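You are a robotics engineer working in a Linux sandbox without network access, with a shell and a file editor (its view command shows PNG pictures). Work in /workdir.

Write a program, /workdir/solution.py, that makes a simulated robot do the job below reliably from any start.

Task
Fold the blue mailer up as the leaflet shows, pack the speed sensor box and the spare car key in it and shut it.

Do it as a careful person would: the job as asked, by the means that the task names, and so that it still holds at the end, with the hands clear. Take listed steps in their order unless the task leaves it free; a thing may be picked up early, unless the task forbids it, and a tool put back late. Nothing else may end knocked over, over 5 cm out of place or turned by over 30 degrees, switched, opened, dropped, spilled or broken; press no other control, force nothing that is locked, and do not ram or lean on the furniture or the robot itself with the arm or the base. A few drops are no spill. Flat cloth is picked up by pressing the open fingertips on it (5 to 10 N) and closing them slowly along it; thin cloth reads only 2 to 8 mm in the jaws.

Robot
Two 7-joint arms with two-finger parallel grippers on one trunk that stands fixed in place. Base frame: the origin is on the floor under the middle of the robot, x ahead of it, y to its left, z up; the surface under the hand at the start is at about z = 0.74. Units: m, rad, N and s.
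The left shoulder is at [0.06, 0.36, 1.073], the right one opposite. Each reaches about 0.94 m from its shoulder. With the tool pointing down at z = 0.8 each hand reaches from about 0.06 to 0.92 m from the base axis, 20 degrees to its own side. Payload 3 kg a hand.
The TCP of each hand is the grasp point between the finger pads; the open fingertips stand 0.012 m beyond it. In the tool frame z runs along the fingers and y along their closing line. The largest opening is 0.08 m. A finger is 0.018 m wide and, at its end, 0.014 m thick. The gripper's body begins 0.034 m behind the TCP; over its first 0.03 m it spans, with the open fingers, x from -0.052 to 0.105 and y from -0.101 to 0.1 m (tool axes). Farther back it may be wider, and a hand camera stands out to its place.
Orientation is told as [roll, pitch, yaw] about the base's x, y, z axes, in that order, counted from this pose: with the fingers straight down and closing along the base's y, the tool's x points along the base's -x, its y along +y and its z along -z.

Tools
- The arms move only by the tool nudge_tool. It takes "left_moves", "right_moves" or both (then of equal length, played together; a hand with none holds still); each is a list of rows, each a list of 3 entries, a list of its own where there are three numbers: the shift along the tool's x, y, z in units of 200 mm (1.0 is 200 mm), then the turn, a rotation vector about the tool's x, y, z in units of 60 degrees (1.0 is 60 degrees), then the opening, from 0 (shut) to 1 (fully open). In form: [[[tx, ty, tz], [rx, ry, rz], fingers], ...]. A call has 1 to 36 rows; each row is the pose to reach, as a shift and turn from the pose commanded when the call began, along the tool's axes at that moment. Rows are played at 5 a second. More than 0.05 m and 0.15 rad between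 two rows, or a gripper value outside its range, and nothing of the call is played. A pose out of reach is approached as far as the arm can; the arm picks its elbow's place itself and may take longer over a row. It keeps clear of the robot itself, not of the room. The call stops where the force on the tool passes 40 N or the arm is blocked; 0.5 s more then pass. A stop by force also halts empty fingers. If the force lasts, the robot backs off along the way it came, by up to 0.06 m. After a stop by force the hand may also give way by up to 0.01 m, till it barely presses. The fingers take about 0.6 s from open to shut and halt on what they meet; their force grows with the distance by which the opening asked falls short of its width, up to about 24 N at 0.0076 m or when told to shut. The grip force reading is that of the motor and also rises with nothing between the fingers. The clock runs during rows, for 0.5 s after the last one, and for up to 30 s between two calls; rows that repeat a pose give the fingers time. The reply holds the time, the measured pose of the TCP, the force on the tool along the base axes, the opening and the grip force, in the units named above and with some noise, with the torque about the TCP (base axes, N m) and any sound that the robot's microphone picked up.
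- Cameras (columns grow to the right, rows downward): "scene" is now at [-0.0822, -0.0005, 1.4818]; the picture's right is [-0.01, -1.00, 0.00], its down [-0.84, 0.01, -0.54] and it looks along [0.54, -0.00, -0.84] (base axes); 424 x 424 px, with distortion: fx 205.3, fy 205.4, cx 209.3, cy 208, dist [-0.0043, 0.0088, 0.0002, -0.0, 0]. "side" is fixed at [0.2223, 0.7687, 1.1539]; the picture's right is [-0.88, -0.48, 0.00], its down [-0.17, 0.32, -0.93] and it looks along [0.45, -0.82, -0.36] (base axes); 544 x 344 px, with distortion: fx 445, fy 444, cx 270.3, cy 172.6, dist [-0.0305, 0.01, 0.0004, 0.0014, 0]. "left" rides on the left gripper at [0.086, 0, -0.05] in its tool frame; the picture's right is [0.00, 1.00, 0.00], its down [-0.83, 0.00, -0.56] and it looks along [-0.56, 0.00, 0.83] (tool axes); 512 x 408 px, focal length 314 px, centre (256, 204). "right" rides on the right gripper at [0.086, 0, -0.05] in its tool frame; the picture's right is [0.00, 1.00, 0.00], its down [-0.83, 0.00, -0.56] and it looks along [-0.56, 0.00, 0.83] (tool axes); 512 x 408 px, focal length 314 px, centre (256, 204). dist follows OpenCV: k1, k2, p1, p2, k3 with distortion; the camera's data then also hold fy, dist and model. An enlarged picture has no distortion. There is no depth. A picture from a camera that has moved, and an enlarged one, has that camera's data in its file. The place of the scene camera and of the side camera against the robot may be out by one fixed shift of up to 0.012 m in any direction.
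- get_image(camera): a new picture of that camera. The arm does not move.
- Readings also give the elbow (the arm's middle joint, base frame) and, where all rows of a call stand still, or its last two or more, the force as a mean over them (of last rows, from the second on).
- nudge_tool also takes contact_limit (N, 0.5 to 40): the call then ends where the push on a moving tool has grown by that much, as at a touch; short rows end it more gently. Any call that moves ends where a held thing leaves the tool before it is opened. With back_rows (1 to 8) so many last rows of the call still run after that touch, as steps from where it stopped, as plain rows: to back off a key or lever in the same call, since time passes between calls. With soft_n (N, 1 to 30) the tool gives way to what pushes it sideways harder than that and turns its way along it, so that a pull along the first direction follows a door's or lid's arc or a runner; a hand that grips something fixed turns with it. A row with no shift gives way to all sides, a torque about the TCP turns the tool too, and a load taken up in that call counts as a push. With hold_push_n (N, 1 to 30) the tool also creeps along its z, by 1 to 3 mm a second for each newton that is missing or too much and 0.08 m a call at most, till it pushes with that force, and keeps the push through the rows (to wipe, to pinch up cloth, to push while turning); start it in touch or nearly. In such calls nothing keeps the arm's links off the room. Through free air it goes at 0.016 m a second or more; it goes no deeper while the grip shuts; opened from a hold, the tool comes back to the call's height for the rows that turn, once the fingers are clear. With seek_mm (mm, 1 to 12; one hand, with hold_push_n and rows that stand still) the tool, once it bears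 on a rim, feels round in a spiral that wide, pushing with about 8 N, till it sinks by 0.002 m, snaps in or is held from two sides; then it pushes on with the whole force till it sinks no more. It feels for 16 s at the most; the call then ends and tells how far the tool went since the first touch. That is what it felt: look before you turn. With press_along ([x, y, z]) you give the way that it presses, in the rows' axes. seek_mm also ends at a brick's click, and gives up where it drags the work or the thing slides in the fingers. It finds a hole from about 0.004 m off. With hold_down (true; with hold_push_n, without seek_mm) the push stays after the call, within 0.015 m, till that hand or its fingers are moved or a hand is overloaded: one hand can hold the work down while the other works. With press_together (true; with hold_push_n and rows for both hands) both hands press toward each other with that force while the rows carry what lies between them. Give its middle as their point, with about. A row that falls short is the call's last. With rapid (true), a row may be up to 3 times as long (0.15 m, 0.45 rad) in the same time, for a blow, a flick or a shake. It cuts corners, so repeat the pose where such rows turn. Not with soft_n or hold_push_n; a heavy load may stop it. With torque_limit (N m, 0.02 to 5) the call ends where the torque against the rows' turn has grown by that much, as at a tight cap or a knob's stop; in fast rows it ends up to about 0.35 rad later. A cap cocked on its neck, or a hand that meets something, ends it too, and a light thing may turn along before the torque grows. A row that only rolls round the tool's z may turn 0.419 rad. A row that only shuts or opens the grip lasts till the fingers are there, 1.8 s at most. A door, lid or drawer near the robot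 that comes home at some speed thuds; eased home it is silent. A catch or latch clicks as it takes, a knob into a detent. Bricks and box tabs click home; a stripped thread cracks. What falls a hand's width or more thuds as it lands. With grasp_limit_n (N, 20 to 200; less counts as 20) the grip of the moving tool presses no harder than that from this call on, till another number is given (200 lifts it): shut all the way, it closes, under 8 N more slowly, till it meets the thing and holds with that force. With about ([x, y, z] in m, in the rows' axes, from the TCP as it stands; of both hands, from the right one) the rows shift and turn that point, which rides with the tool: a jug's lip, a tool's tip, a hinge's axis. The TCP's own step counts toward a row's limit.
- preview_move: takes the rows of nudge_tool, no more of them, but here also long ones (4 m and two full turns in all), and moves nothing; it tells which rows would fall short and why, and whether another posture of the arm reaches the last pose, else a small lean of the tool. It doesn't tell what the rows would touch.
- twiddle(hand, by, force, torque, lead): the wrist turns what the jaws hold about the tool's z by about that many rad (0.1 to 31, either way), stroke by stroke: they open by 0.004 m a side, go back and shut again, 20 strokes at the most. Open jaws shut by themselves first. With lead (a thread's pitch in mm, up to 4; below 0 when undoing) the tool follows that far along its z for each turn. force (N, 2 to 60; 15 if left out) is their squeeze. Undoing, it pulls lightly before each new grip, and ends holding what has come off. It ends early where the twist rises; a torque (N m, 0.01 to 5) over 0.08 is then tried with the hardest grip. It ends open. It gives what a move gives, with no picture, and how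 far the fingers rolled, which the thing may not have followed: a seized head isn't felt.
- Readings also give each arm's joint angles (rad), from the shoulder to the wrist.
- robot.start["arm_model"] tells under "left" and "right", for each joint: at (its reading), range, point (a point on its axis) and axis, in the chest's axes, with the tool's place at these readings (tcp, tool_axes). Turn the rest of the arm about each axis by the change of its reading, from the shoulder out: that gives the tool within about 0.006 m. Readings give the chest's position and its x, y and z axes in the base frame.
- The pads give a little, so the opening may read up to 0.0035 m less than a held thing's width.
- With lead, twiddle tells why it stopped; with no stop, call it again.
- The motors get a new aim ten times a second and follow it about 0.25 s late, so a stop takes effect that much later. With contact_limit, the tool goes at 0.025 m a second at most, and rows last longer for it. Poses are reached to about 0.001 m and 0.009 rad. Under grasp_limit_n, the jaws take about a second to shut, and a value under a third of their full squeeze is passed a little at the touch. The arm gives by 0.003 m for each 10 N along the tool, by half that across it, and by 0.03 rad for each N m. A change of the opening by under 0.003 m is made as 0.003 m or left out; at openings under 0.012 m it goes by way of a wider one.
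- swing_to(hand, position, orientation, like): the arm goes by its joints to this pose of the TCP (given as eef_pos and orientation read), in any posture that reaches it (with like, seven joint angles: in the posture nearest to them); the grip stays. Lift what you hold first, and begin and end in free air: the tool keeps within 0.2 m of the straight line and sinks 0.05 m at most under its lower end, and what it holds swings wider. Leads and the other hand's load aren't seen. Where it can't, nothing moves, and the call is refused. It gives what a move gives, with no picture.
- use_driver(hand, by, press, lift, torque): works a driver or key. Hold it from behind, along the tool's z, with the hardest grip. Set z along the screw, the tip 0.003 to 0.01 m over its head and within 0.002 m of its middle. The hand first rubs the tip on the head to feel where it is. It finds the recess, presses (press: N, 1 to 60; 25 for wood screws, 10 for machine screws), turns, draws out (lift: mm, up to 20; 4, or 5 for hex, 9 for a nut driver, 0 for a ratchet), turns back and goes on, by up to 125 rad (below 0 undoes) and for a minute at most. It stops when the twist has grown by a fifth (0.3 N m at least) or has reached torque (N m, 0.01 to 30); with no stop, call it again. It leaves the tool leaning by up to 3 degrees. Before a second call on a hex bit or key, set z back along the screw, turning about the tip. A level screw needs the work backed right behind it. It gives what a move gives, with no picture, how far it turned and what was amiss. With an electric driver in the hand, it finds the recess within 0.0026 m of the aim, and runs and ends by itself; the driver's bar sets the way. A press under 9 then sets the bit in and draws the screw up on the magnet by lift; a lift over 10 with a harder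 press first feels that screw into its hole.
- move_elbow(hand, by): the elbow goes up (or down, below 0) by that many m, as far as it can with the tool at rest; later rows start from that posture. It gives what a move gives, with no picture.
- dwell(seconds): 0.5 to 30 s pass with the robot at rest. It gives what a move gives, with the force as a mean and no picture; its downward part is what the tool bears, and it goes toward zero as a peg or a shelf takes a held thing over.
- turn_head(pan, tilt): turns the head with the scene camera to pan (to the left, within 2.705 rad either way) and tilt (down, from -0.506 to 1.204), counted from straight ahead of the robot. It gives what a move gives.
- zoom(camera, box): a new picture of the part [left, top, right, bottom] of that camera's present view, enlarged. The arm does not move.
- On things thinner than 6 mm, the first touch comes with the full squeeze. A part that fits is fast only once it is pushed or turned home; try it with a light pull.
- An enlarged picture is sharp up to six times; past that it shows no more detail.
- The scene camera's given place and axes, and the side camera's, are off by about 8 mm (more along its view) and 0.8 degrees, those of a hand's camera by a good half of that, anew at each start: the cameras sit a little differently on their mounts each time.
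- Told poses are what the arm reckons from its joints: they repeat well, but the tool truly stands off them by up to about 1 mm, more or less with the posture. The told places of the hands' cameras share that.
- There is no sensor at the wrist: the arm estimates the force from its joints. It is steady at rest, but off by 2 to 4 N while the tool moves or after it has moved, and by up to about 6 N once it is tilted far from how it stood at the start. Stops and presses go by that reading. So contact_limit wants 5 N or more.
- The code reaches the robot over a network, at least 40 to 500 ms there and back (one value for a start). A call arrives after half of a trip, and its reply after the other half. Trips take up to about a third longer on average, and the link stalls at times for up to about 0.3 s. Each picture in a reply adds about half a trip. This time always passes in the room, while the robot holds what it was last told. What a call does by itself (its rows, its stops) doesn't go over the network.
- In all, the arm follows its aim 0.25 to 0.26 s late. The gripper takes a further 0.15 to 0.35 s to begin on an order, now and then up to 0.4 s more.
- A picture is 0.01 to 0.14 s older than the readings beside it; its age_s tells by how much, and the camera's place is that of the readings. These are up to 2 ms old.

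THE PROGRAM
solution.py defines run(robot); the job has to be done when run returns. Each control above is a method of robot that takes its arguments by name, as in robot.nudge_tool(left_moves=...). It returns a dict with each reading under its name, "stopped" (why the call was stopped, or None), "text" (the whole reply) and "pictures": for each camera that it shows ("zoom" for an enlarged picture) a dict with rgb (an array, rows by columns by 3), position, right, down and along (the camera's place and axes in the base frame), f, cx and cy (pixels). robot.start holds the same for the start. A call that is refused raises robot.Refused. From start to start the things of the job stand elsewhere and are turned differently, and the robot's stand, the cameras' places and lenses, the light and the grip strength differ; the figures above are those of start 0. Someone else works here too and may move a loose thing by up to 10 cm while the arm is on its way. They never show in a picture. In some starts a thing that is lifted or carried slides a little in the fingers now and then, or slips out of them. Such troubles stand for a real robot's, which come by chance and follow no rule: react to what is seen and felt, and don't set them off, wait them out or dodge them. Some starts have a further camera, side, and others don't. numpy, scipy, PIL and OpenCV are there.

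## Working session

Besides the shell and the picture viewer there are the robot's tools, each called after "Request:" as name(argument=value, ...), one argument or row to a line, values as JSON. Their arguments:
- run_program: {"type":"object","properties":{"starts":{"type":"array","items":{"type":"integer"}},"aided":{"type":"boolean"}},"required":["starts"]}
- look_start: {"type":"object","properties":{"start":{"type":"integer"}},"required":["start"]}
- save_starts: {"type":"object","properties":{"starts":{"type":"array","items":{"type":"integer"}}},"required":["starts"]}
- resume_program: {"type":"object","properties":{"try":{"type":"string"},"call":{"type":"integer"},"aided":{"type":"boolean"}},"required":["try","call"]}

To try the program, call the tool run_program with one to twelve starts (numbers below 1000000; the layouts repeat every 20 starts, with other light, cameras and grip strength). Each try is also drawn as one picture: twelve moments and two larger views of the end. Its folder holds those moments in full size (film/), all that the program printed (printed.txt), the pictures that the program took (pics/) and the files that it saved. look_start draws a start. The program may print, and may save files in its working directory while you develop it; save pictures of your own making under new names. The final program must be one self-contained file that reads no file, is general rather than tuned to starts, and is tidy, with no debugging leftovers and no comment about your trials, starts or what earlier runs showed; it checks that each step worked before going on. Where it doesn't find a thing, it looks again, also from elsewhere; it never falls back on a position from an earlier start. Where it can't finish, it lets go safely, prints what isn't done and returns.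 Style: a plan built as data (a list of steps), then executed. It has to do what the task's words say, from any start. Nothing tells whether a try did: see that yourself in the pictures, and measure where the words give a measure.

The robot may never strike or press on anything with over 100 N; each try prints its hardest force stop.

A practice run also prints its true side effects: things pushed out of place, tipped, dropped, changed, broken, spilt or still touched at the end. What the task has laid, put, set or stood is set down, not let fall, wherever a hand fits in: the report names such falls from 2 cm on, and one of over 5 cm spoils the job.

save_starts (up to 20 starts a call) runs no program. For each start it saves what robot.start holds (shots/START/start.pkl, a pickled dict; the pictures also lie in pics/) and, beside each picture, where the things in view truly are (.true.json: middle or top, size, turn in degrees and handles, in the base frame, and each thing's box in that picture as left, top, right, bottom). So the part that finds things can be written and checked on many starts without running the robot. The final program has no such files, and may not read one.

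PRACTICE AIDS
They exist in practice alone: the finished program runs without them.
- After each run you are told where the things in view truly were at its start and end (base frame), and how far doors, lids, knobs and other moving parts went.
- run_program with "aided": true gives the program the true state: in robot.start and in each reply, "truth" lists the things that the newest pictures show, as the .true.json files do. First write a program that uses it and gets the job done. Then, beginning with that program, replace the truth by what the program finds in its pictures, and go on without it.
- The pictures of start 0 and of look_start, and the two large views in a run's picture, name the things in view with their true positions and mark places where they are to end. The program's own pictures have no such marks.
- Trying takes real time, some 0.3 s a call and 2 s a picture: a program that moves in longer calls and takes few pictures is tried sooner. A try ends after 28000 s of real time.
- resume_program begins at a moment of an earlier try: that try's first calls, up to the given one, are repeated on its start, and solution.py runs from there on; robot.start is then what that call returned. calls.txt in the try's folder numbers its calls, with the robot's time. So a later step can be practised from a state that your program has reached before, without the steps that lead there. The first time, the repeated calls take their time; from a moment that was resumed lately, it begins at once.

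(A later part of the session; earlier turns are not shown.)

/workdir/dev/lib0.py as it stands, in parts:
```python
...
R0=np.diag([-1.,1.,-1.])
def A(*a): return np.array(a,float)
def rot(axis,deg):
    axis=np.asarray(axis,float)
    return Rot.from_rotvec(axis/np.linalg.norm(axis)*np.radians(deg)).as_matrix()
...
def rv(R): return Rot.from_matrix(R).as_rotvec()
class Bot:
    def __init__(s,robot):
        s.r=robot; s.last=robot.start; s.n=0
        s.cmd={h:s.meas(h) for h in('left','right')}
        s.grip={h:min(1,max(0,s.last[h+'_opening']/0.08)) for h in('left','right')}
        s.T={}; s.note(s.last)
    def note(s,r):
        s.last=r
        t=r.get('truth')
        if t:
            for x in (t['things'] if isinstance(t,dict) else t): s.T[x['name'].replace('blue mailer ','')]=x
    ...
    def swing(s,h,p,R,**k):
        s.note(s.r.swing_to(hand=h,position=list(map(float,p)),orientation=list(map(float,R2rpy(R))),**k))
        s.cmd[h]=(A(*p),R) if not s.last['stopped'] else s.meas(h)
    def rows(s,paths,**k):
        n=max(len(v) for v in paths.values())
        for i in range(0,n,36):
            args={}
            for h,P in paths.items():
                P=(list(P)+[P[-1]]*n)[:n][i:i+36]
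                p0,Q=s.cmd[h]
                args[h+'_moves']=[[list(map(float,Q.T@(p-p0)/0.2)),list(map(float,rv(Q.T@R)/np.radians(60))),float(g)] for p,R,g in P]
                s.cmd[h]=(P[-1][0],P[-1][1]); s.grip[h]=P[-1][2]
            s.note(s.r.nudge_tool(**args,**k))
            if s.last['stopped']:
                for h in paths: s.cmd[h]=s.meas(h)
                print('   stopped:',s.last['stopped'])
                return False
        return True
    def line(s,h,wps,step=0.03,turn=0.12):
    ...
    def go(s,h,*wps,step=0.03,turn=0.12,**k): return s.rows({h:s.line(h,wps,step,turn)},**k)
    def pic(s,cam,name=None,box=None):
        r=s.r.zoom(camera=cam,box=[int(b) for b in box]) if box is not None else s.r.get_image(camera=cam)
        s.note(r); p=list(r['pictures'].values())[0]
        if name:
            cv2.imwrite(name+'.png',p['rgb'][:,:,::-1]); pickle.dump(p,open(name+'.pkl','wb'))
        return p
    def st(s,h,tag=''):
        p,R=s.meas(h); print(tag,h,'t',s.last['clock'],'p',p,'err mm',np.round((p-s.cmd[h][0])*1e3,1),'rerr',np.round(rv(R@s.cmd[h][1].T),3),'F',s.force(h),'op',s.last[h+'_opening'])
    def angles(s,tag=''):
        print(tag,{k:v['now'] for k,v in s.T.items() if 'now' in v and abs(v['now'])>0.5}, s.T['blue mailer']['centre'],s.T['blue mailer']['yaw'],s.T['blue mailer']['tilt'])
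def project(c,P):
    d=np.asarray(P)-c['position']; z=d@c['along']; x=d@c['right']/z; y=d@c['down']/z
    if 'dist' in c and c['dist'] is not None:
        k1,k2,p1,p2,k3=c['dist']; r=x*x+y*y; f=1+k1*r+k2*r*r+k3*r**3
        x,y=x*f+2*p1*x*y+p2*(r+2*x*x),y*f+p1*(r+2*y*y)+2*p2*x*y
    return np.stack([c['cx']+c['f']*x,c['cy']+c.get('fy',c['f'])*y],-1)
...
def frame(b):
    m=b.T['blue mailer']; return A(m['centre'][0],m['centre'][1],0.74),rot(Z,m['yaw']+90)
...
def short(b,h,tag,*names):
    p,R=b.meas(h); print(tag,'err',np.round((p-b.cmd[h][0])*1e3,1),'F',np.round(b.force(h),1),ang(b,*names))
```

```bash
cd /workdir/dev; cat > e2.py <<'E'
def run(robot):
    b=Bot(robot)
    c=A(0.588,0.063,0.74); Q=rot(Z,0.55)
    W=lambda u,v,z:c+Q@A(u,v,z)/1e3
    b.pic('scene')
    RR=Q@rot(X,8)@rot(Z,90)@R0
    b.go('right',W(20,-70,25),(W(0,-75,25),RR,0.8))
    b.go('right',W(0,-75,10),step=0.004); b.st('right','touch')
    RL=Q@rot(Y,-5)@rot(Z,-90)@R0
    sg=-np.sign(RL[0,1]); tip=A(0,0.04*sg,0.0125)
    P=lambda u,z:W(u,40,z)-RL@tip
    b.go('left',W(-131,55,30),(P(-117,20),RL,1)); b.go('left',P(-117,0.8),step=0.004); short(b,'left','down')
    for u in[-112,-111,-110,-109]:
        b.go('left',P(u,0.8),step=0.003); short(b,'left',u)
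    r=61
    for a in[3,6,10,15,20,25,30,40]:
        b.go('left',P(-51.5-r*np.cos(np.radians(a))+3.5+a*0.05,0.8+r*np.sin(np.radians(a)))); short(b,'left',a,'front wall')
    b.pic('side','a2')
    for u,z in[(-85,40),(-70,40),(-60,40),(-52,40)]:
        b.go('left',P(u,z)); short(b,'left',u,'front wall')
    b.pic('side','a3');b.angles()
    for u,z in[(-60,40),(-70,40),(-80,35),(-90,30),(-105,25),(-118,20)]:
        b.go('left',P(u,z)); short(b,'left',u,'front wall')
    b.note(robot.dwell(seconds=20));b.angles()
    b.pic('side','a4');b.angles()
E
cat lib0.py e2.py > ../solution.py
```

```text
(no output)
```

Request:
resume_program(
  try="007_start17",
  call=8,
  aided=true,
)

```text
start 17: the program ran to its end; ended at 63 s after 31 calls; force stops 0; side effects: pp mailer is still touched; picture: runs/010_start17/film.png
truly, at the start (base frame, m): blue mailer middle [0.588, 0.063, 0.741], turned -89.0 degrees; speed sensor box middle [0.503, 0.408, 0.75], turned 7.0 degrees; blue mailer inside top [0.592, 0.063, 0.743], turned -89.0 degrees; spare car key middle [0.597, -0.227, 0.748], turned -106.0 degrees; blue mailer right inner wall middle [0.59, -0.123, 0.741], turned to -0.0 degrees (shut 90.0, open 0.0); blue mailer right wall top middle [0.589, -0.09, 0.741], turned to -0.0 degrees (shut 90.0, open 0.0); blue mailer right outer wall middle [0.589, -0.056, 0.741], turned to -0.0 degrees (shut 90.0, open 0.0); blue mailer right front ear middle [0.508, -0.046, 0.741], turned to -0.0 degrees (shut 90.0, open 0.0); blue mailer right back ear middle [0.669, -0.044, 0.741], turned to 0.0 degrees (shut 90.0, open 0.0); blue mailer left inner wall middle [0.585, 0.248, 0.741], turned to -0.0 degrees (shut 90.0, open 0.0); blue mailer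 front wall middle [0.506, 0.062, 0.741], turned to 0.0 degrees (shut 90.0, open 0.0); blue mailer left wall top middle [0.586, 0.215, 0.741], turned to -0.0 degrees (shut 90.0, open 0.0); blue mailer right lid wing middle [0.751, -0.035, 0.741], turned to 0.0 degrees (shut 90.0, open 0.0); blue mailer back wall middle [0.67, 0.064, 0.741], turned to -0.0 degrees (shut 90.0, open 0.0); blue mailer left outer wall middle [0.586, 0.182, 0.741], turned to -0.0 degrees (shut 90.0, open 0.0); blue mailer left front ear middle [0.506, 0.169, 0.741], turned to -0.0 degrees (shut 90.0, open 0.0)
truly, at the end (base frame, m): blue mailer middle [0.59, 0.064, 0.741], turned -90.0 degrees; speed sensor box middle [0.503, 0.408, 0.75], turned 7.0 degrees; blue mailer inside top [0.594, 0.064, 0.743], turned -90.0 degrees; spare car key middle [0.597, -0.227, 0.748], turned -106.0 degrees; blue mailer right outer wall middle [0.591, -0.055, 0.742], turned to 0.0 degrees (shut 90.0, open 0.0); blue mailer front wall middle [0.508, 0.063, 0.742], turned to 0.2 degrees (shut 90.0, open 0.0); blue mailer left front ear middle [0.509, 0.171, 0.742], turned to 0.0 degrees (shut 90.0, open 0.0); blue mailer right wall top middle [0.591, -0.089, 0.742], turned to -0.0 degrees (shut 90.0, open 0.0); blue mailer right back ear middle [0.671, -0.043, 0.742], turned to 0.0 degrees (shut 90.0, open 0.0); blue mailer right front ear middle [0.51, -0.044, 0.742], turned to 0.0 degrees (shut 90.0, open 0.0); blue mailer back wall middle [0.672, 0.064, 0.741], turned to 0.0 degrees (shut 90.0, open 0.0); blue mailer right inner wall middle [0.591, -0.122, 0.742], turned to -0.0 degrees (shut 90.0, open 0.0); blue mailer left outer wall middle [0.589, 0.183, 0.742], turned to 0.0 degrees (shut 90.0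, open 0.0); blue mailer right lid wing middle [0.753, -0.034, 0.742], turned to 0.0 degrees (shut 90.0, open 0.0); blue mailer left inner wall middle [0.589, 0.25, 0.742], turned to -0.0 degrees (shut 90.0, open 0.0); blue mailer lid middle [0.752, 0.065, 0.742], turned to -0.0 degrees (shut 90.0, open 0.0)
truly, parts that move: blue mailer right inner wall turns from 90 (shut) to 0 (open) degrees: -0 at the start, -0 to -0 on the way, -0 at the end; blue mailer right wall top turns from 90 (shut) to 0 (open) degrees: -0 at the start, -0 to -0 on the way, -0 at the end; blue mailer right outer wall turns from 90 (shut) to 0 (open) degrees: -0 at the start, -0 to -0 on the way, 0 at the end; blue mailer right front ear turns from 90 (shut) to 0 (open) degrees: -0 at the start, -0 to -0 on the way, 0 at the end; blue mailer right back ear turns from 90 (shut) to 0 (open) degrees: 0 at the start, 0 to 0 on the way, 0 at the end; blue mailer left inner wall turns from 90 (shut) to 0 (open) degrees: -0 at the start, -0 to -0 on the way, -0 at the end; blue mailer front wall turns from 90 (shut) to 0 (open) degrees: 0 at the start, 0 to 7.3 on the way, 0.2 at the end; blue mailer left wall top turns from 90 (shut) to 0 (open) degrees: -0 at the start, -0 to -0 on the way, -0 at the end
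touch right t 16.8 p [ 0.589  -0.0116  0.7558] err mm [0.3 0.4 5.8] rerr [ 0.001  0.    -0.002] F [-6.9 -6.8 23.2] op 0.063
down err [-0.1  0.3  0.3] F [-0.4 -0.6  2.2] []
-112 err [0.  0.6 0.3] F [-3.3 -1.5  2.5] []
-111 err [-0.9  0.7  0.3] F [-4.  -1.2  3.6] []
-110 err [-1.2  0.6  0.1] F [-5.5 -1.5  4.7] []
-109 err [-2.   0.6 -0. ] F [-6.8  0.1  5.5] []
3 err [-1.   1.7 -1.8] F [-5.4  0.6 -0.7] [1.2]
6 err [-1.1  1.7 -1.9] F [-5.7  0.3 -0.6] [4.0]
10 err [-1.3  1.3 -2. ] F [-4.9  1.  -2.5] [7.3]
15 err [ 0.9  0.1 -0.6] F [ 1.2 -1.3  1.4] [0.2]
20 err [ 0.9  0.5 -0. ] F [-0.6 -1.1 -0.9] [0.2]
25 err [ 0.4  0.5 -0.8] F [-0.1 -1.5 -0.4] [0.2]
30 err [ 1.1  1.2 -0.3] F [-0.3 -0.8 -1.6] [0.2]
40 err [-0.   0.  -0.4] F [0.8 0.3 0.1] [0.2]
-85 err [ 0.7  0.7 -0. ] F [-0.4  0.1 -1.4] [0.2]
-70 err [0.9 1.  0.1] F [-1.9 -0.8 -0.4] [0.2]
-60 err [ 0.2  0.9 -0.9] F [-0.5 -0.8  0.5] [0.2]
-52 err [ 0.8  0.3 -1. ] F [ 0.8  1.6 -1.3] [0.2]
 {} [0.59, 0.063, 0.741] -90.0 0
-60 err [ 1.   0.2 -0.5] F [-0.7  0.1 -0.7] [0.2]
-70 err [ 0.4  1.  -0.3] F [-0.1  0.8 -1.5] [0.2]
-80 err [ 0.9  0.7 -0.4] F [ 0.9  0.3 -2.1] [0.2]
-90 err [ 0.8  0.4 -0.5] F [ 1.2 -2.2 -1.9] [0.2]
-105 err [ 0.8  1.2 -0.4] F [0.5 1.  0.8] [0.2]
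-118 err [ 1.2  0.6 -0.2] F [-1.3 -1.4  1. ] [0.2]
 {} [0.59, 0.064, 0.741] -90.0 0
 {} [0.59, 0.064, 0.741] -90.0 0
```

```bash
cd /workdir/dev; cat > e2.py <<'E'
def run(robot):
    b=Bot(robot)
    c=A(0.588,0.063,0.74); Q=rot(Z,0.55)
    W=lambda u,v,z:c+Q@A(u,v,z)/1e3
    b.pic('scene')
    RR=Q@rot(X,8)@rot(Z,90)@R0
    b.go('right',W(20,-70,25),(W(0,-60,25),RR,0.8))
    b.go('right',W(0,-60,9),step=0.004); b.st('right','touch')
    RL=Q@rot(Y,-5)@rot(Z,-90)@R0
    sg=-np.sign(RL[0,1]); tip=A(0,0.04*sg,0.0125)
    P=lambda u,z:W(u,40,z)-RL@tip
    b.go('left',W(-131,55,30),(P(-117,20),RL,1)); b.go('left',P(-117,0.8),step=0.004); short(b,'left','down')
    b.go('left',P(-106,0.8),step=0.003); short(b,'left',0)
    r=61
    arc=lambda a:P(-51.5-r*np.cos(np.radians(a))+6.5+a*0.1,0.8+r*np.sin(np.radians(a)))
    b.go('left',arc(5),arc(10),arc(15),arc(20)); short(b,'left',20,'front wall')
    for a in[30,40]:
        b.go('left',arc(a)); short(b,'left',a,'front wall')
    b.pic('side','a2')
    for u,z in[(-85,40),(-70,40),(-60,40),(-52,40)]:
        b.go('left',P(u,z)); short(b,'left',u,'front wall')
    b.pic('side','a3');b.angles()
    for u,z in[(-60,40),(-70,40),(-80,35),(-90,30),(-105,25),(-118,20)]:
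        b.go('left',P(u,z)); short(b,'left',u,'front wall')
    b.note(robot.dwell(seconds=20));b.angles()
    b.pic('side','a4');b.angles()
E
cat lib0.py e2.py > ../solution.py
```

```text
(no output)
```

Request:
resume_program(
  try="007_start17",
  call=8,
  aided=true,
)

```text
start 17: the program ran to its end; ended at 57 s after 23 calls; force stops 0; side effects: pp mailer is still touched; picture: runs/011_start17/film.png
truly, at the start (base frame, m): blue mailer middle [0.588, 0.063, 0.741], turned -89.0 degrees; speed sensor box middle [0.503, 0.408, 0.75], turned 7.0 degrees; blue mailer inside top [0.592, 0.063, 0.743], turned -89.0 degrees; spare car key middle [0.597, -0.227, 0.748], turned -106.0 degrees; blue mailer right inner wall middle [0.59, -0.123, 0.741], turned to -0.0 degrees (shut 90.0, open 0.0); blue mailer right wall top middle [0.589, -0.09, 0.741], turned to -0.0 degrees (shut 90.0, open 0.0); blue mailer right outer wall middle [0.589, -0.056, 0.741], turned to -0.0 degrees (shut 90.0, open 0.0); blue mailer right front ear middle [0.508, -0.046, 0.741], turned to -0.0 degrees (shut 90.0, open 0.0); blue mailer right back ear middle [0.669, -0.044, 0.741], turned to 0.0 degrees (shut 90.0, open 0.0); blue mailer left inner wall middle [0.585, 0.248, 0.741], turned to -0.0 degrees (shut 90.0, open 0.0); blue mailer front wall middle [0.506, 0.062, 0.741], turned to 0.0 degrees (shut 90.0, open 0.0); blue mailer left wall top middle [0.586, 0.215, 0.741], turned to -0.0 degrees (shut 90.0, open 0.0); blue mailer right lid wing middle [0.751, -0.035, 0.741], turned to 0.0 degrees (shut 90.0, open 0.0); blue mailer back wall middle [0.67, 0.064, 0.741], turned to -0.0 degrees (shut 90.0, open 0.0); blue mailer left outer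 wall middle [0.586, 0.182, 0.741], turned to -0.0 degrees (shut 90.0, open 0.0); blue mailer left front ear middle [0.506, 0.169, 0.741], turned to -0.0 degrees (shut 90.0, open 0.0)
truly, at the end (base frame, m): blue mailer middle [0.592, 0.063, 0.741], turned -90.0 degrees; speed sensor box middle [0.503, 0.408, 0.75], turned 7.0 degrees; blue mailer inside top [0.596, 0.063, 0.743], turned -90.0 degrees; spare car key middle [0.597, -0.227, 0.748], turned -106.0 degrees; blue mailer front wall middle [0.511, 0.064, 0.742], turned to 0.0 degrees (shut 90.0, open 0.0); blue mailer right outer wall middle [0.592, -0.056, 0.742], turned to 0.0 degrees (shut 90.0, open 0.0); blue mailer left front ear middle [0.512, 0.171, 0.742], turned to 0.0 degrees (shut 90.0, open 0.0); blue mailer right front ear middle [0.511, -0.044, 0.742], turned to 0.0 degrees (shut 90.0, open 0.0); blue mailer right wall top middle [0.591, -0.09, 0.742], turned to -0.0 degrees (shut 90.0, open 0.0); blue mailer right back ear middle [0.672, -0.045, 0.742], turned to 0.0 degrees (shut 90.0, open 0.0); blue mailer back wall middle [0.674, 0.063, 0.742], turned to 0.0 degrees (shut 90.0, open 0.0); blue mailer left outer wall middle [0.593, 0.182, 0.742], turned to 0.0 degrees (shut 90.0, open 0.0); blue mailer right inner wall middle [0.591, -0.123, 0.742], turned to -0.0 degrees (shut 90.0, open 0.0); blue mailer right lid wing middle [0.754, -0.037, 0.742], turned to 0.0 degrees (shut 90.0, open 0.0); blue mailer left inner wall middle [0.593, 0.249, 0.742], turned to 0.0 degrees (shut 90.0, open 0.0); blue mailer lid middle [0.755, 0.062, 0.742], turned to -0.0 degrees (shut 90.0, open 0.0)
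truly, parts that move: blue mailer right inner wall turns from 90 (shut) to 0 (open) degrees: -0 at the start, -0 to -0 on the way, -0 at the end; blue mailer right wall top turns from 90 (shut) to 0 (open) degrees: -0 at the start, -0 to -0 on the way, -0 at the end; blue mailer right outer wall turns from 90 (shut) to 0 (open) degrees: -0 at the start, -0 to -0 on the way, 0 at the end; blue mailer right front ear turns from 90 (shut) to 0 (open) degrees: -0 at the start, -0 to -0 on the way, 0 at the end; blue mailer right back ear turns from 90 (shut) to 0 (open) degrees: 0 at the start, 0 to 0 on the way, 0 at the end; blue mailer left inner wall turns from 90 (shut) to 0 (open) degrees: -0 at the start, -0 to -0 on the way, 0 at the end; blue mailer front wall turns from 90 (shut) to 0 (open) degrees: 0 at the start, 0 to 0 on the way, 0 at the end; blue mailer left wall top turns from 90 (shut) to 0 (open) degrees: -0 at the start, -0 to -0 on the way, 0 at the end
touch right t 17.0 p [0.5885 0.0036 0.7557] err mm [-0.1  0.6  6.7] rerr [-0.004 -0.    -0.001] F [-9.1 -8.  26.3] op 0.0637
down err [-0.1  0.4  0.4] F [0.6 0.3 2.7] []
0 err [-3.   1.  -0.4] F [-9.5  0.3  4.9] []
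20 err [ 1.4  1.  -0.4] F [ 0.7 -1.7 -1.2] [0.0]
30 err [ 1.5  0.9 -0.5] F [ 1.9 -1.8 -1.2] [0.0]
40 err [ 0.6  0.4 -0.5] F [ 0.1 -0.6 -1. ] [0.0]
-85 err [ 0.7  0.9 -0.2] F [ 0.8 -0.9  0.7] [0.0]
-70 err [ 0.4  0.7 -0.9] F [-1.1 -1.   0.3] [0.0]
-60 err [ 0.9  0.9 -0.9] F [ 0.6 -0.9  0.4] [0.0]
-52 err [ 0.7  0.5 -0.2] F [ 1.8 -1.  -1.5] [0.0]
 {} [0.593, 0.063, 0.741] -91.0 0
-60 err [ 0.9  1.  -0.5] F [ 1.4 -0.7 -1.5] [0.0]
-70 err [ 1.2  0.6 -0.1] F [ 1.6 -1.3  0.5] [0.0]
-80 err [ 1.1  0.4 -0.4] F [ 0.9 -0.8  0.4] [0.0]
-90 err [ 0.7  0.4 -0.2] F [1.3 0.2 0.1] [0.0]
-105 err [ 0.5  1.  -0.4] F [-0.2 -1.5  0.5] [0.0]
-118 err [ 0.7  0.2 -0.4] F [ 1.2 -2.2  1.7] [0.0]
 {} [0.592, 0.063, 0.741] -90.0 0
 {} [0.592, 0.063, 0.741] -90.0 0
```

```bash
cd /workdir/dev; cat > ortho_all.py <<'E'
from lib0 import *
import json
out=[]
for s in range(20):
    d=pickle.load(open(f'../shots/{s}/start.pkl','rb')); p=d['pictures']['scene']
    y,x=np.meshgrid(np.arange(0.75,-0.75,-0.004),np.arange(1.15,0.2,-0.004))
    m=project(p,np.stack([x,y,0*x+0.74],-1)).astype('f4'); o=cv2.remap(p['rgb'],m[...,0]-.5,m[...,1]-.5,cv2.INTER_CUBIC)
    for gx in np.arange(0.3,1.15,0.1):
        r=int(round((1.15-gx)/0.004)); cv2.line(o,(0,r),(10,r),(255,255,0)); cv2.line(o,(183,r),(191,r),(255,255,0)); cv2.putText(o,f'{gx:.1f}',(12,r+3),0,0.3,(255,255,0))
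    cv2.putText(o,str(s),(340,20),0,0.6,(255,0,0),2); out.append(o)
M=np.vstack([np.hstack(out[i*5:i*5+5]) for i in range(4)]); cv2.imwrite('../pics/m.png',M[:,:,::-1])
E
python3 ortho_all.py
```

```text
(no output)
```

View /workdir/pics/m.png

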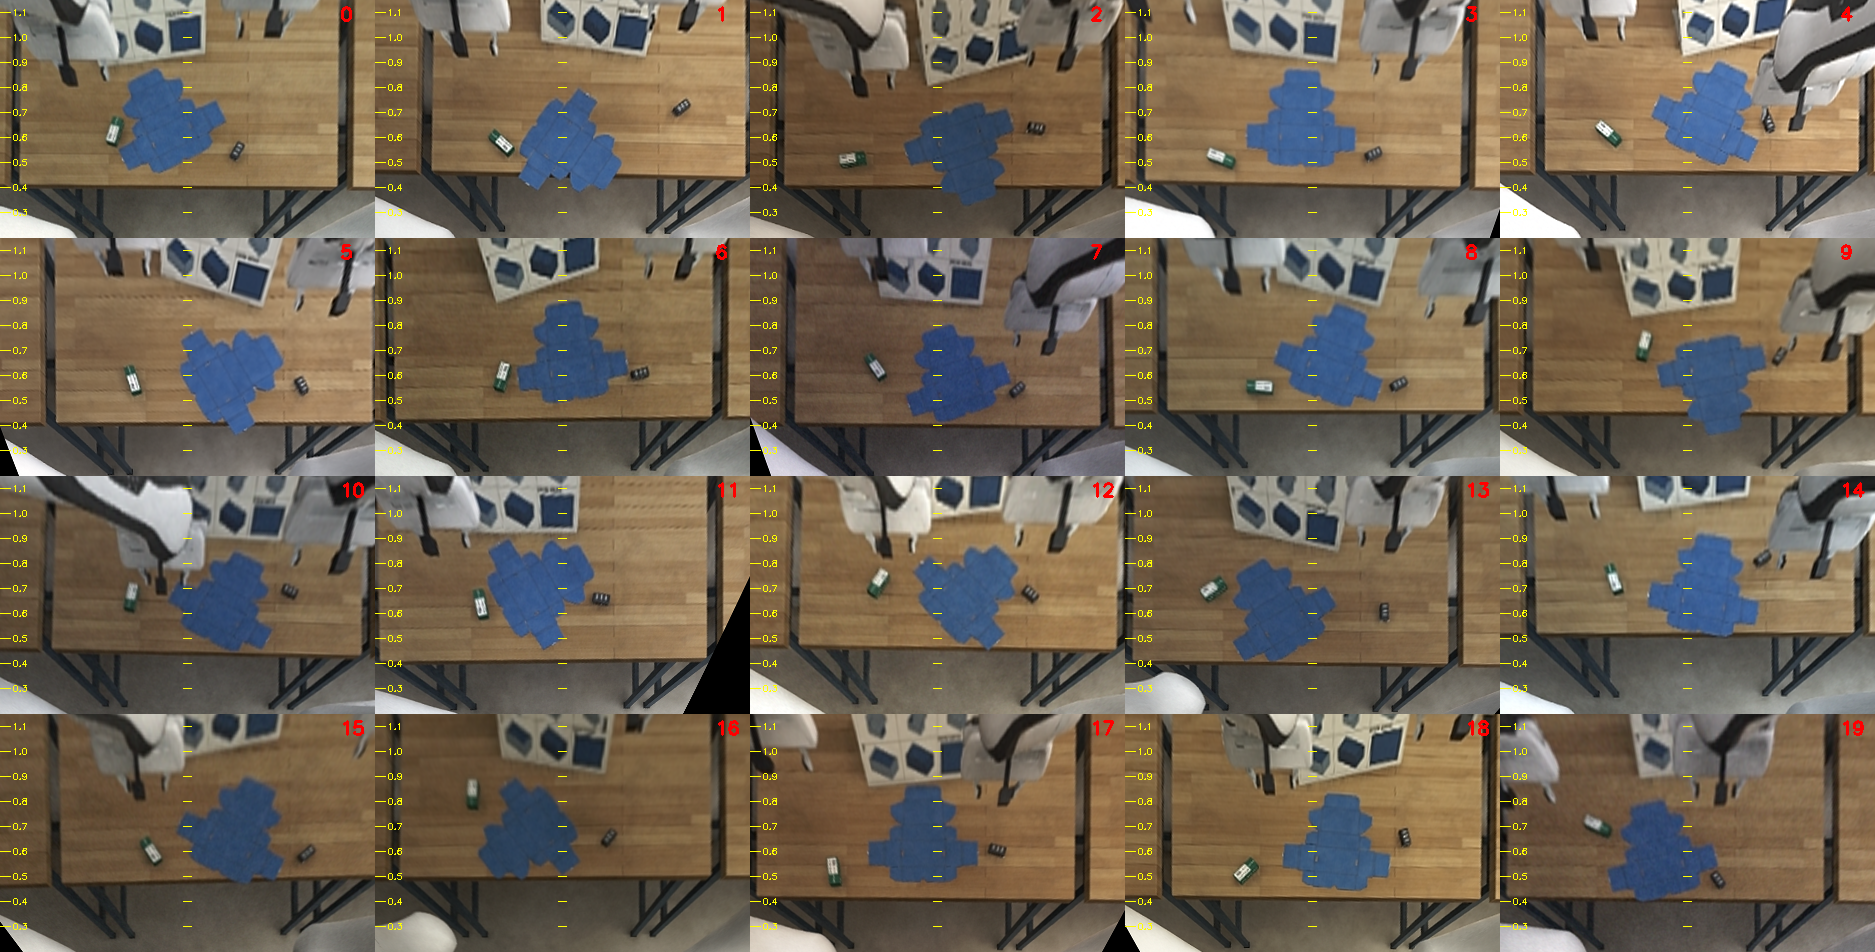

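```bash
cd /workdir/dev; cat > e3.py <<'E'
def run(robot):
    b=Bot(robot)
    c=A(0.588,0.063,0.74); Q=rot(Z,0.55)
    W=lambda u,v,z:c+Q@A(u,v,z)/1e3
    RR=Q@rot(Z,90)@R0
    b.swing('left',A(0.33,0.25,0.9),R0); b.go('left',(None,None,0))
    b.swing('right',W(0,0,100),RR); b.go('right',(W(0,0,25),RR,0.8))
    b.go('right',W(0,0,13),step=0.004); b.st('right','touch')
    b.go('right',W(-100,-63,13),step=0.01); b.st('right','drag')
    b.pic('scene'); b.angles()
    c,Q=frame(b)
    b.go('right',W(0,-70,30),W(10,-110,25));b.go('right',W(10,-110,10),step=0.004); b.st('right','hold')
    RL=rot(Y,-30)@R0
    tip=A(-0.009,0,0.0125)
    P=lambda u,z:W(u,45,z)-RL@tip
    b.swing('left',P(-140,50),RL); b.go('left',P(-130,-10),P(-105,-10),step=0.01); b.st('left'); b.pic('side','a1')
    b.pic('scene')
    def to(a,r=48):
        a=np.radians(a); return P(-51.5-r*np.cos(a)-3*np.sin(a),3+r*np.sin(a)-3*np.cos(a))
    for a in[-5,5,10,15,20,30,20,10,0,30,45,60,45,30,15,0,30,60,75,90,75,60,45,30,15,0]:
        b.go('left',to(a),step=0.01); short(b,'left',a,'front wall')
    b.pic('side','a2')
E
cat lib0.py e3.py > ../solution.py
```

```text
(no output)
```

Request:
run_program(
  starts=[17],
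  aided=true,
)

```text
start 17: the program ran to its end; ended at 55 s after 40 calls; force stops 12, the hardest at 49 N; side effects: pp mailer front is still touched; pp mailer right side is still touched; picture: runs/012_start17/film.png
truly, at the start (base frame, m): blue mailer middle [0.588, 0.063, 0.741], turned -89.0 degrees; speed sensor box middle [0.503, 0.408, 0.75], turned 7.0 degrees; blue mailer inside top [0.592, 0.063, 0.743], turned -89.0 degrees; spare car key middle [0.597, -0.227, 0.748], turned -106.0 degrees; blue mailer right inner wall middle [0.59, -0.123, 0.741], turned to -0.0 degrees (shut 90.0, open 0.0); blue mailer right wall top middle [0.589, -0.09, 0.741], turned to -0.0 degrees (shut 90.0, open 0.0); blue mailer right outer wall middle [0.589, -0.056, 0.741], turned to -0.0 degrees (shut 90.0, open 0.0); blue mailer right front ear middle [0.508, -0.046, 0.741], turned to -0.0 degrees (shut 90.0, open 0.0); blue mailer right back ear middle [0.669, -0.044, 0.741], turned to 0.0 degrees (shut 90.0, open 0.0); blue mailer left inner wall middle [0.585, 0.248, 0.741], turned to -0.0 degrees (shut 90.0, open 0.0); blue mailer front wall middle [0.506, 0.062, 0.741], turned to 0.0 degrees (shut 90.0, open 0.0); blue mailer left wall top middle [0.586, 0.215, 0.741], turned to -0.0 degrees (shut 90.0, open 0.0); blue mailer right lid wing middle [0.751, -0.035, 0.741], turned to 0.0 degrees (shut 90.0, open 0.0); blue mailer back wall middle [0.67, 0.064, 0.741], turned to -0.0 degrees (shut 90.0, open 0.0); blue mailer left outer wall middle [0.586, 0.182, 0.741], turned to -0.0 degrees (shut 90.0, open 0.0); blue mailer left front ear middle [0.506, 0.169, 0.741], turned to -0.0 degrees (shut 90.0, open 0.0)
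truly, at the end (base frame, m): blue mailer middle [0.538, 0.025, 0.742], turned -88.0 degrees; speed sensor box middle [0.503, 0.408, 0.75], turned 7.0 degrees; spare car key middle [0.597, -0.227, 0.748], turned -106.0 degrees; blue mailer right outer wall middle [0.542, -0.094, 0.742], turned to -0.1 degrees (shut 90.0, open 0.0); blue mailer right wall top middle [0.543, -0.127, 0.742], turned to 0.1 degrees (shut 90.0, open 0.0); blue mailer front wall middle [0.456, 0.023, 0.742], turned to -0.2 degrees (shut 90.0, open 0.0); blue mailer right back ear middle [0.622, -0.079, 0.742], turned to 0.2 degrees (shut 90.0, open 0.0); blue mailer left front ear middle [0.453, 0.13, 0.742], turned to 0.1 degrees (shut 90.0, open 0.0); blue mailer right inner wall middle [0.544, -0.16, 0.742], turned to 0.0 degrees (shut 90.0, open 0.0); blue mailer right front ear middle [0.461, -0.085, 0.742], turned to 0.1 degrees (shut 90.0, open 0.0); blue mailer back wall middle [0.62, 0.028, 0.742], turned to -0.0 degrees (shut 90.0, open 0.0); blue mailer left outer wall middle [0.534, 0.144, 0.742], turned to 0.0 degrees (shut 90.0, open 0.0); blue mailer right lid wing middle [0.704, -0.068, 0.742], turned to 0.1 degrees (shut 90.0, open 0.0); blue mailer left wall top middle [0.532, 0.178, 0.742], turned to -0.0 degrees (shut 90.0, open 0.0); blue mailer left inner wall middle [0.531, 0.211, 0.742], turned to -0.0 degrees (shut 90.0, open 0.0); blue mailer lid middle [0.7, 0.031, 0.742], turned to 0.0 degrees (shut 90.0, open 0.0)
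truly, parts that move: blue mailer right inner wall turns from 90 (shut) to 0 (open) degrees: -0 at the start, -0 to -0 on the way, 0 at the end; blue mailer right wall top turns from 90 (shut) to 0 (open) degrees: -0 at the start, -0 to 0.1 on the way, 0.1 at the end; blue mailer right outer wall turns from 90 (shut) to 0 (open) degrees: -0 at the start, -0.1 to -0 on the way, -0.1 at the end; blue mailer right front ear turns from 90 (shut) to 0 (open) degrees: -0 at the start, -0 to 0.2 on the way, 0.1 at the end; blue mailer right back ear turns from 90 (shut) to 0 (open) degrees: 0 at the start, 0 to 0.2 on the way, 0.2 at the end; blue mailer left inner wall turns from 90 (shut) to 0 (open) degrees: -0 at the start, -0 to -0 on the way, -0 at the end; blue mailer front wall turns from 90 (shut) to 0 (open) degrees: 0 at the start, -0.2 to 0.5 on the way, -0.2 at the end; blue mailer left wall top turns from 90 (shut) to 0 (open) degrees: -0 at the start, -0 to -0 on the way, -0 at the end
ured one
10 err [0. 0. 0.] F [-2.  -0.5 -2.5] [0.0]
   stopped: stopped in row 3 (left hand): the force on the tool passed its limit at 43 N (the readings are from after the stop); the commanded pose is now the measured one
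15 err [0. 0. 0.] F [-1.9 -1.5 -3.1] [0.0]
   stopped: stopped in row 3 (left hand): the force on the tool passed its limit at 42 N (the readings are from after the stop); the commanded pose is now the measured one
20 err [0. 0. 0.] F [-4.2  0.3 -3.8] [0.0]
   stopped: stopped in row 4 (left hand): the force on the tool passed its limit at 42 N (the readings are from after the stop); the commanded pose is now the measured one
30 err [0. 0. 0.] F [-3.9  0.4 -3.9] [0.0]
   stopped: stopped in row 3 (left hand): the force on the tool passed its limit at 41 N (the readings are from after the stop); the commanded pose is now the measured one
20 err [0. 0. 0.] F [-2.4 -1.8 -3.3] [0.0]
   stopped: stopped in row 2 (left hand): the force on the tool passed its limit at 43 N (the readings are from after the stop); the commanded pose is now the measured one
10 err [0. 0. 0.] F [-4.   0.6 -1.2] [0.0]
   stopped: stopped in row 2 (left hand): the force on the tool passed its limit at 48 N (the readings are from after the stop); the commanded pose is now the measured one
0 err [0. 0. 0.] F [-9.4  0.7 -1.7] [0.0]
   stopped: stopped in row 3 (left hand): the force on the tool passed its limit at 43 N (the readings are from after the stop); the commanded pose is now the measured one
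30 err [0. 0. 0.] F [-6.6  0.3 -0.3] [0.0]
   stopped: stopped in row 4 (left hand): the force on the tool passed its limit at 42 N (the readings are from after the stop); the commanded pose is now the measured one
45 err [0. 0. 0.] F [0.4 0.6 0.1] [0.5]
60 err [-1.3 -1.  -0.7] F [ 0.1 -0.2 -0.7] [0.5]
45 err [-1.  -1.4 -0.5] F [-0.4  0.  -0.2] [0.5]
30 err [-0.6 -0.8 -0.8] F [ 2.9 -2.  -0.8] [0.5]
15 err [-1.5 -0.9 -1.3] F [-0.4 -0.2  0.8] [0.5]
0 err [-0.7 -0.8  7.2] F [-4.2  0.8 20.3] [-0.2]
30 err [-1.6 -1.  -0.9] F [ 1.2 -0.3  1.2] [0.0]
60 err [-1.4 -1.  -0.7] F [-0.6 -1.2 -0.2] [0.0]
75 err [-1.  -0.7 -0.3] F [ 2.1 -0.4 -0.6] [0.0]
90 err [-0.8 -0.4 -0.6] F [ 0.7 -1.1 -0.3] [0.0]
75 err [-0.6 -0.5 -0.9] F [ 2.9 -1.  -1.1] [0.0]
60 err [-0.7 -0.9 -0.3] F [ 2.4 -1.2 -0.9] [0.0]
45 err [-1.1 -1.3 -0.8] F [ 0.5 -1.3 -0.6] [0.0]
30 err [-1.2 -1.  -0.5] F [ 0.9  1.1 -0.5] [0.0]
15 err [-1.1 -0.5 -0.9] F [0.2 0.1 0.4] [0.0]
0 err [-0.5 -0.9  7. ] F [-4.1  0.  22.1] [-0.2]
```

```bash
cd /workdir; head -8 runs/012_start17/printed.txt | cut -c1-200; head -8 runs/012_start17/calls.txt | tr '\n' ';'; ls dev
```

```text
touch right t 9.6 p [0.5882 0.0633 0.7551] err mm [0.2 0.3 2.1] rerr [-0.004 -0.    -0.001] F [-1.  -0.8  5. ] op 0.064
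drag right t 12.7 p [ 4.887e-01 -5.000e-04  7.551e-01] err mm [0.1 0.5 2.1] rerr [ 0.     0.    -0.002] F [1.1 0.3 6. ] op 0.064
 {} [0.532, 0.026, 0.741] -87.0 0
hold right t 16.3 p [ 0.5476 -0.0832  0.7552] err mm [-0.1  0.1  5.2] rerr [-0.002 -0.    -0.001] F [-4.6 -2.8 12.9] op 0.064
   stopped: stopped in row 10 (left hand): the force on the tool passed its limit at 47 N (the readings are from after the stop); the commanded pose is now the measured one
 left t 21.3 p [0.4008 0.0652 0.7363] err mm [0. 0. 0.] rerr [0. 0. 0.] F [ 1.6 -2.9 -1.5] op 0.0101
   stopped: stopped in row 2 (left hand): the force on the tool passed its limit at 49 N (the readings are from after the stop); the commanded pose is now the measured one
-5 err [0. 0. 0.] F [-3.2 -0.9 -1. ] [0.0]
1 3.0 s swing_to;2 4.5 s nudge_tool;3 6.8 s swing_to;4 8.1 s nudge_tool;5 9.6 s nudge_tool;6 12.7 s nudge_tool;7 12.9 s get_image;8 14.8 s nudge_tool;e1.py
e2.py
e3.py
lib0.py
mont.py
ortho_all.py
```

```bash
cd /workdir/dev; python3 - <<'E'
s=open('lib0.py').read()
s=s.replace("""                print('   stopped:',s.last['stopped'])
""","""                if 'passed its limit' in s.last['stopped'] or 'contact_limit' not in k:
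                    print('   stopped:',s.last['stopped'][:110]); raise Halt()
""").replace("class Bot:","class Halt(Exception): pass\nclass Bot:")
s+='''
def run(robot):
    b=Bot(robot)
    try: test(b,robot)
    except Halt:
        for h in b.cmd: b.st(h,'HALT')
        b.pic('side','halt_side'); b.pic('scene','halt_scene'); b.angles()
'''
open('lib0.py','w').write(s)
E
cat > e3.py <<'E'
def test(b,robot):
    c=A(0.588,0.063,0.74); Q=rot(Z,0.55)
    W=lambda u,v,z:c+Q@A(u,v,z)/1e3
    b.swing('left',A(0.33,0.35,0.95),R0); b.go('left',(None,None,0))
    b.swing('right',A(0.5,-0.35,0.85),R0); b.go('right',(A(0.5,-0.35,0.765),R0,0.8))
    b.go('right',A(0.5,-0.35,0.747),step=0.004); b.st('right','table')
    for dy in[0.02,0,0.02,0]:
        b.go('right',A(0.5,-0.35+dy,0.747),step=0.005); short(b,'right',dy)
    RR=Q@rot(Z,90)@R0
    b.go('right',A(0.5,-0.35,0.85))
    b.swing('right',W(0,0,100),RR); b.go('right',(W(0,0,25),RR,0.8))
    b.pic('scene')
    for z in[12,10,7]:
        b.go('right',W(0,0,z),step=0.004); short(b,'right','touch')
        for u,v in[(-20,0),(-20,20),(0,20),(0,0)]:
            b.go('right',W(u,v,z),step=0.005); short(b,'right',(u,v,np.round((frame(b)[0]-c)*1e3)[:2].tolist()))
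    b.go('right',W(0,0,30))
    RT=Q@rot(Y,12)@rot(Z,90)@R0
    for name,tip in[('a',A(0,0.032,0.0125))]:
        pass
    RT=Q@rot(X,20)@rot(Z,90)@R0
    b.go('right',(W(0,0,30),RT)); b.go('right',W(0,0,12),step=0.004); short(b,'right','tilt')
    for u,v in[(-20,0),(-20,20),(0,20),(0,0)]:
        b.go('right',W(u,v,12),step=0.005); short(b,'right',(u,v,np.round((frame(b)[0]-c)*1e3)[:2].tolist()))
E
cat lib0.py e3.py > ../solution.py
```

```text
(no output)
```

Request:
run_program(
  starts=[17],
  aided=true,
)

```text
start 17: the program ran to its end; ended at 10 s after 7 calls; force stops 1, the hardest at 40 N; side effects: none; picture: runs/013_start17/film.png
truly, at the start (base frame, m): blue mailer middle [0.588, 0.063, 0.741], turned -89.0 degrees; speed sensor box middle [0.503, 0.408, 0.75], turned 7.0 degrees; blue mailer inside top [0.592, 0.063, 0.743], turned -89.0 degrees; spare car key middle [0.597, -0.227, 0.748], turned -106.0 degrees; blue mailer right inner wall middle [0.59, -0.123, 0.741], turned to -0.0 degrees (shut 90.0, open 0.0); blue mailer right wall top middle [0.589, -0.09, 0.741], turned to -0.0 degrees (shut 90.0, open 0.0); blue mailer right outer wall middle [0.589, -0.056, 0.741], turned to -0.0 degrees (shut 90.0, open 0.0); blue mailer right front ear middle [0.508, -0.046, 0.741], turned to -0.0 degrees (shut 90.0, open 0.0); blue mailer right back ear middle [0.669, -0.044, 0.741], turned to 0.0 degrees (shut 90.0, open 0.0); blue mailer left inner wall middle [0.585, 0.248, 0.741], turned to -0.0 degrees (shut 90.0, open 0.0); blue mailer front wall middle [0.506, 0.062, 0.741], turned to 0.0 degrees (shut 90.0, open 0.0); blue mailer left wall top middle [0.586, 0.215, 0.741], turned to -0.0 degrees (shut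 90.0, open 0.0); blue mailer right lid wing middle [0.751, -0.035, 0.741], turned to 0.0 degrees (shut 90.0, open 0.0); blue mailer back wall middle [0.67, 0.064, 0.741], turned to -0.0 degrees (shut 90.0, open 0.0); blue mailer left outer wall middle [0.586, 0.182, 0.741], turned to -0.0 degrees (shut 90.0, open 0.0); blue mailer left front ear middle [0.506, 0.169, 0.741], turned to -0.0 degrees (shut 90.0, open 0.0)
truly, at the end (base frame, m): blue mailer middle [0.588, 0.063, 0.741], turned -89.0 degrees; speed sensor box middle [0.503, 0.408, 0.75], turned 7.0 degrees; blue mailer inside top [0.592, 0.063, 0.743], turned -89.0 degrees; spare car key middle [0.597, -0.227, 0.748], turned -106.0 degrees; blue mailer right inner wall middle [0.59, -0.123, 0.741], turned to -0.0 degrees (shut 90.0, open 0.0); blue mailer right wall top middle [0.589, -0.09, 0.741], turned to -0.0 degrees (shut 90.0, open 0.0); blue mailer right front ear middle [0.508, -0.046, 0.741], turned to -0.0 degrees (shut 90.0, open 0.0); blue mailer right outer wall middle [0.589, -0.056, 0.741], turned to -0.0 degrees (shut 90.0, open 0.0); blue mailer left front ear middle [0.506, 0.169, 0.741], turned to -0.0 degrees (shut 90.0, open 0.0); blue mailer left inner wall middle [0.585, 0.248, 0.741], turned to -0.0 degrees (shut 90.0, open 0.0); blue mailer right back ear middle [0.669, -0.044, 0.741], turned to 0.0 degrees (shut 90.0, open 0.0); blue mailer left wall top middle [0.586, 0.215, 0.741], turned to -0.0 degrees (shut 90.0, open 0.0); blue mailer left outer wall middle [0.586, 0.182, 0.741], turned to -0.0 degrees (shut 90.0, open 0.0); blue mailer front wall middle [0.506, 0.062, 0.741], turned to 0.0 degrees (shut 90.0, open 0.0); blue mailer right lid wing middle [0.751, -0.035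, 0.741], turned to 0.0 degrees (shut 90.0, open 0.0); blue mailer left back ear middle [0.667, 0.171, 0.741], turned to 0.0 degrees (shut 90.0, open 0.0)
truly, parts that move: blue mailer right inner wall turns from 90 (shut) to 0 (open) degrees: -0 at the start, -0 to -0 on the way, -0 at the end; blue mailer right wall top turns from 90 (shut) to 0 (open) degrees: -0 at the start, -0 to -0 on the way, -0 at the end; blue mailer right outer wall turns from 90 (shut) to 0 (open) degrees: -0 at the start, -0 to -0 on the way, -0 at the end; blue mailer right front ear turns from 90 (shut) to 0 (open) degrees: -0 at the start, -0 to -0 on the way, -0 at the end; blue mailer right back ear turns from 90 (shut) to 0 (open) degrees: 0 at the start, 0 to 0 on the way, 0 at the end; blue mailer left inner wall turns from 90 (shut) to 0 (open) degrees: -0 at the start, -0 to -0 on the way, -0 at the end; blue mailer front wall turns from 90 (shut) to 0 (open) degrees: 0 at the start, 0 to 0 on the way, 0 at the end; blue mailer left wall top turns from 90 (shut) to 0 (open) degrees: -0 at the start, -0 to -0 on the way, -0 at the end
   stopped: stopped in row 5 (right hand): the force on the tool passed its limit at 40 N (the readings are from after the
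HALT left t 9.2 p [0.3302 0.3501 0.95  ] err mm [0.2 0.1 0. ] rerr [ 0.     0.    -0.003] F [ 1.1  1.  -1.1] op 0.0
HALT right t 9.2 p [ 0.5003 -0.3503  0.7523] err mm [0. 0. 0.] rerr [0. 0. 0.] F [-1.5 -1.5  0.7] op 0.064
 {} [0.588, 0.063, 0.741] -89.0 0
```

```bash
cd /workdir/dev; sed -i 's/step=0.004/step=0.0015/g' e3.py; cat lib0.py e3.py > ../solution.py
```

```text
(no output)
```

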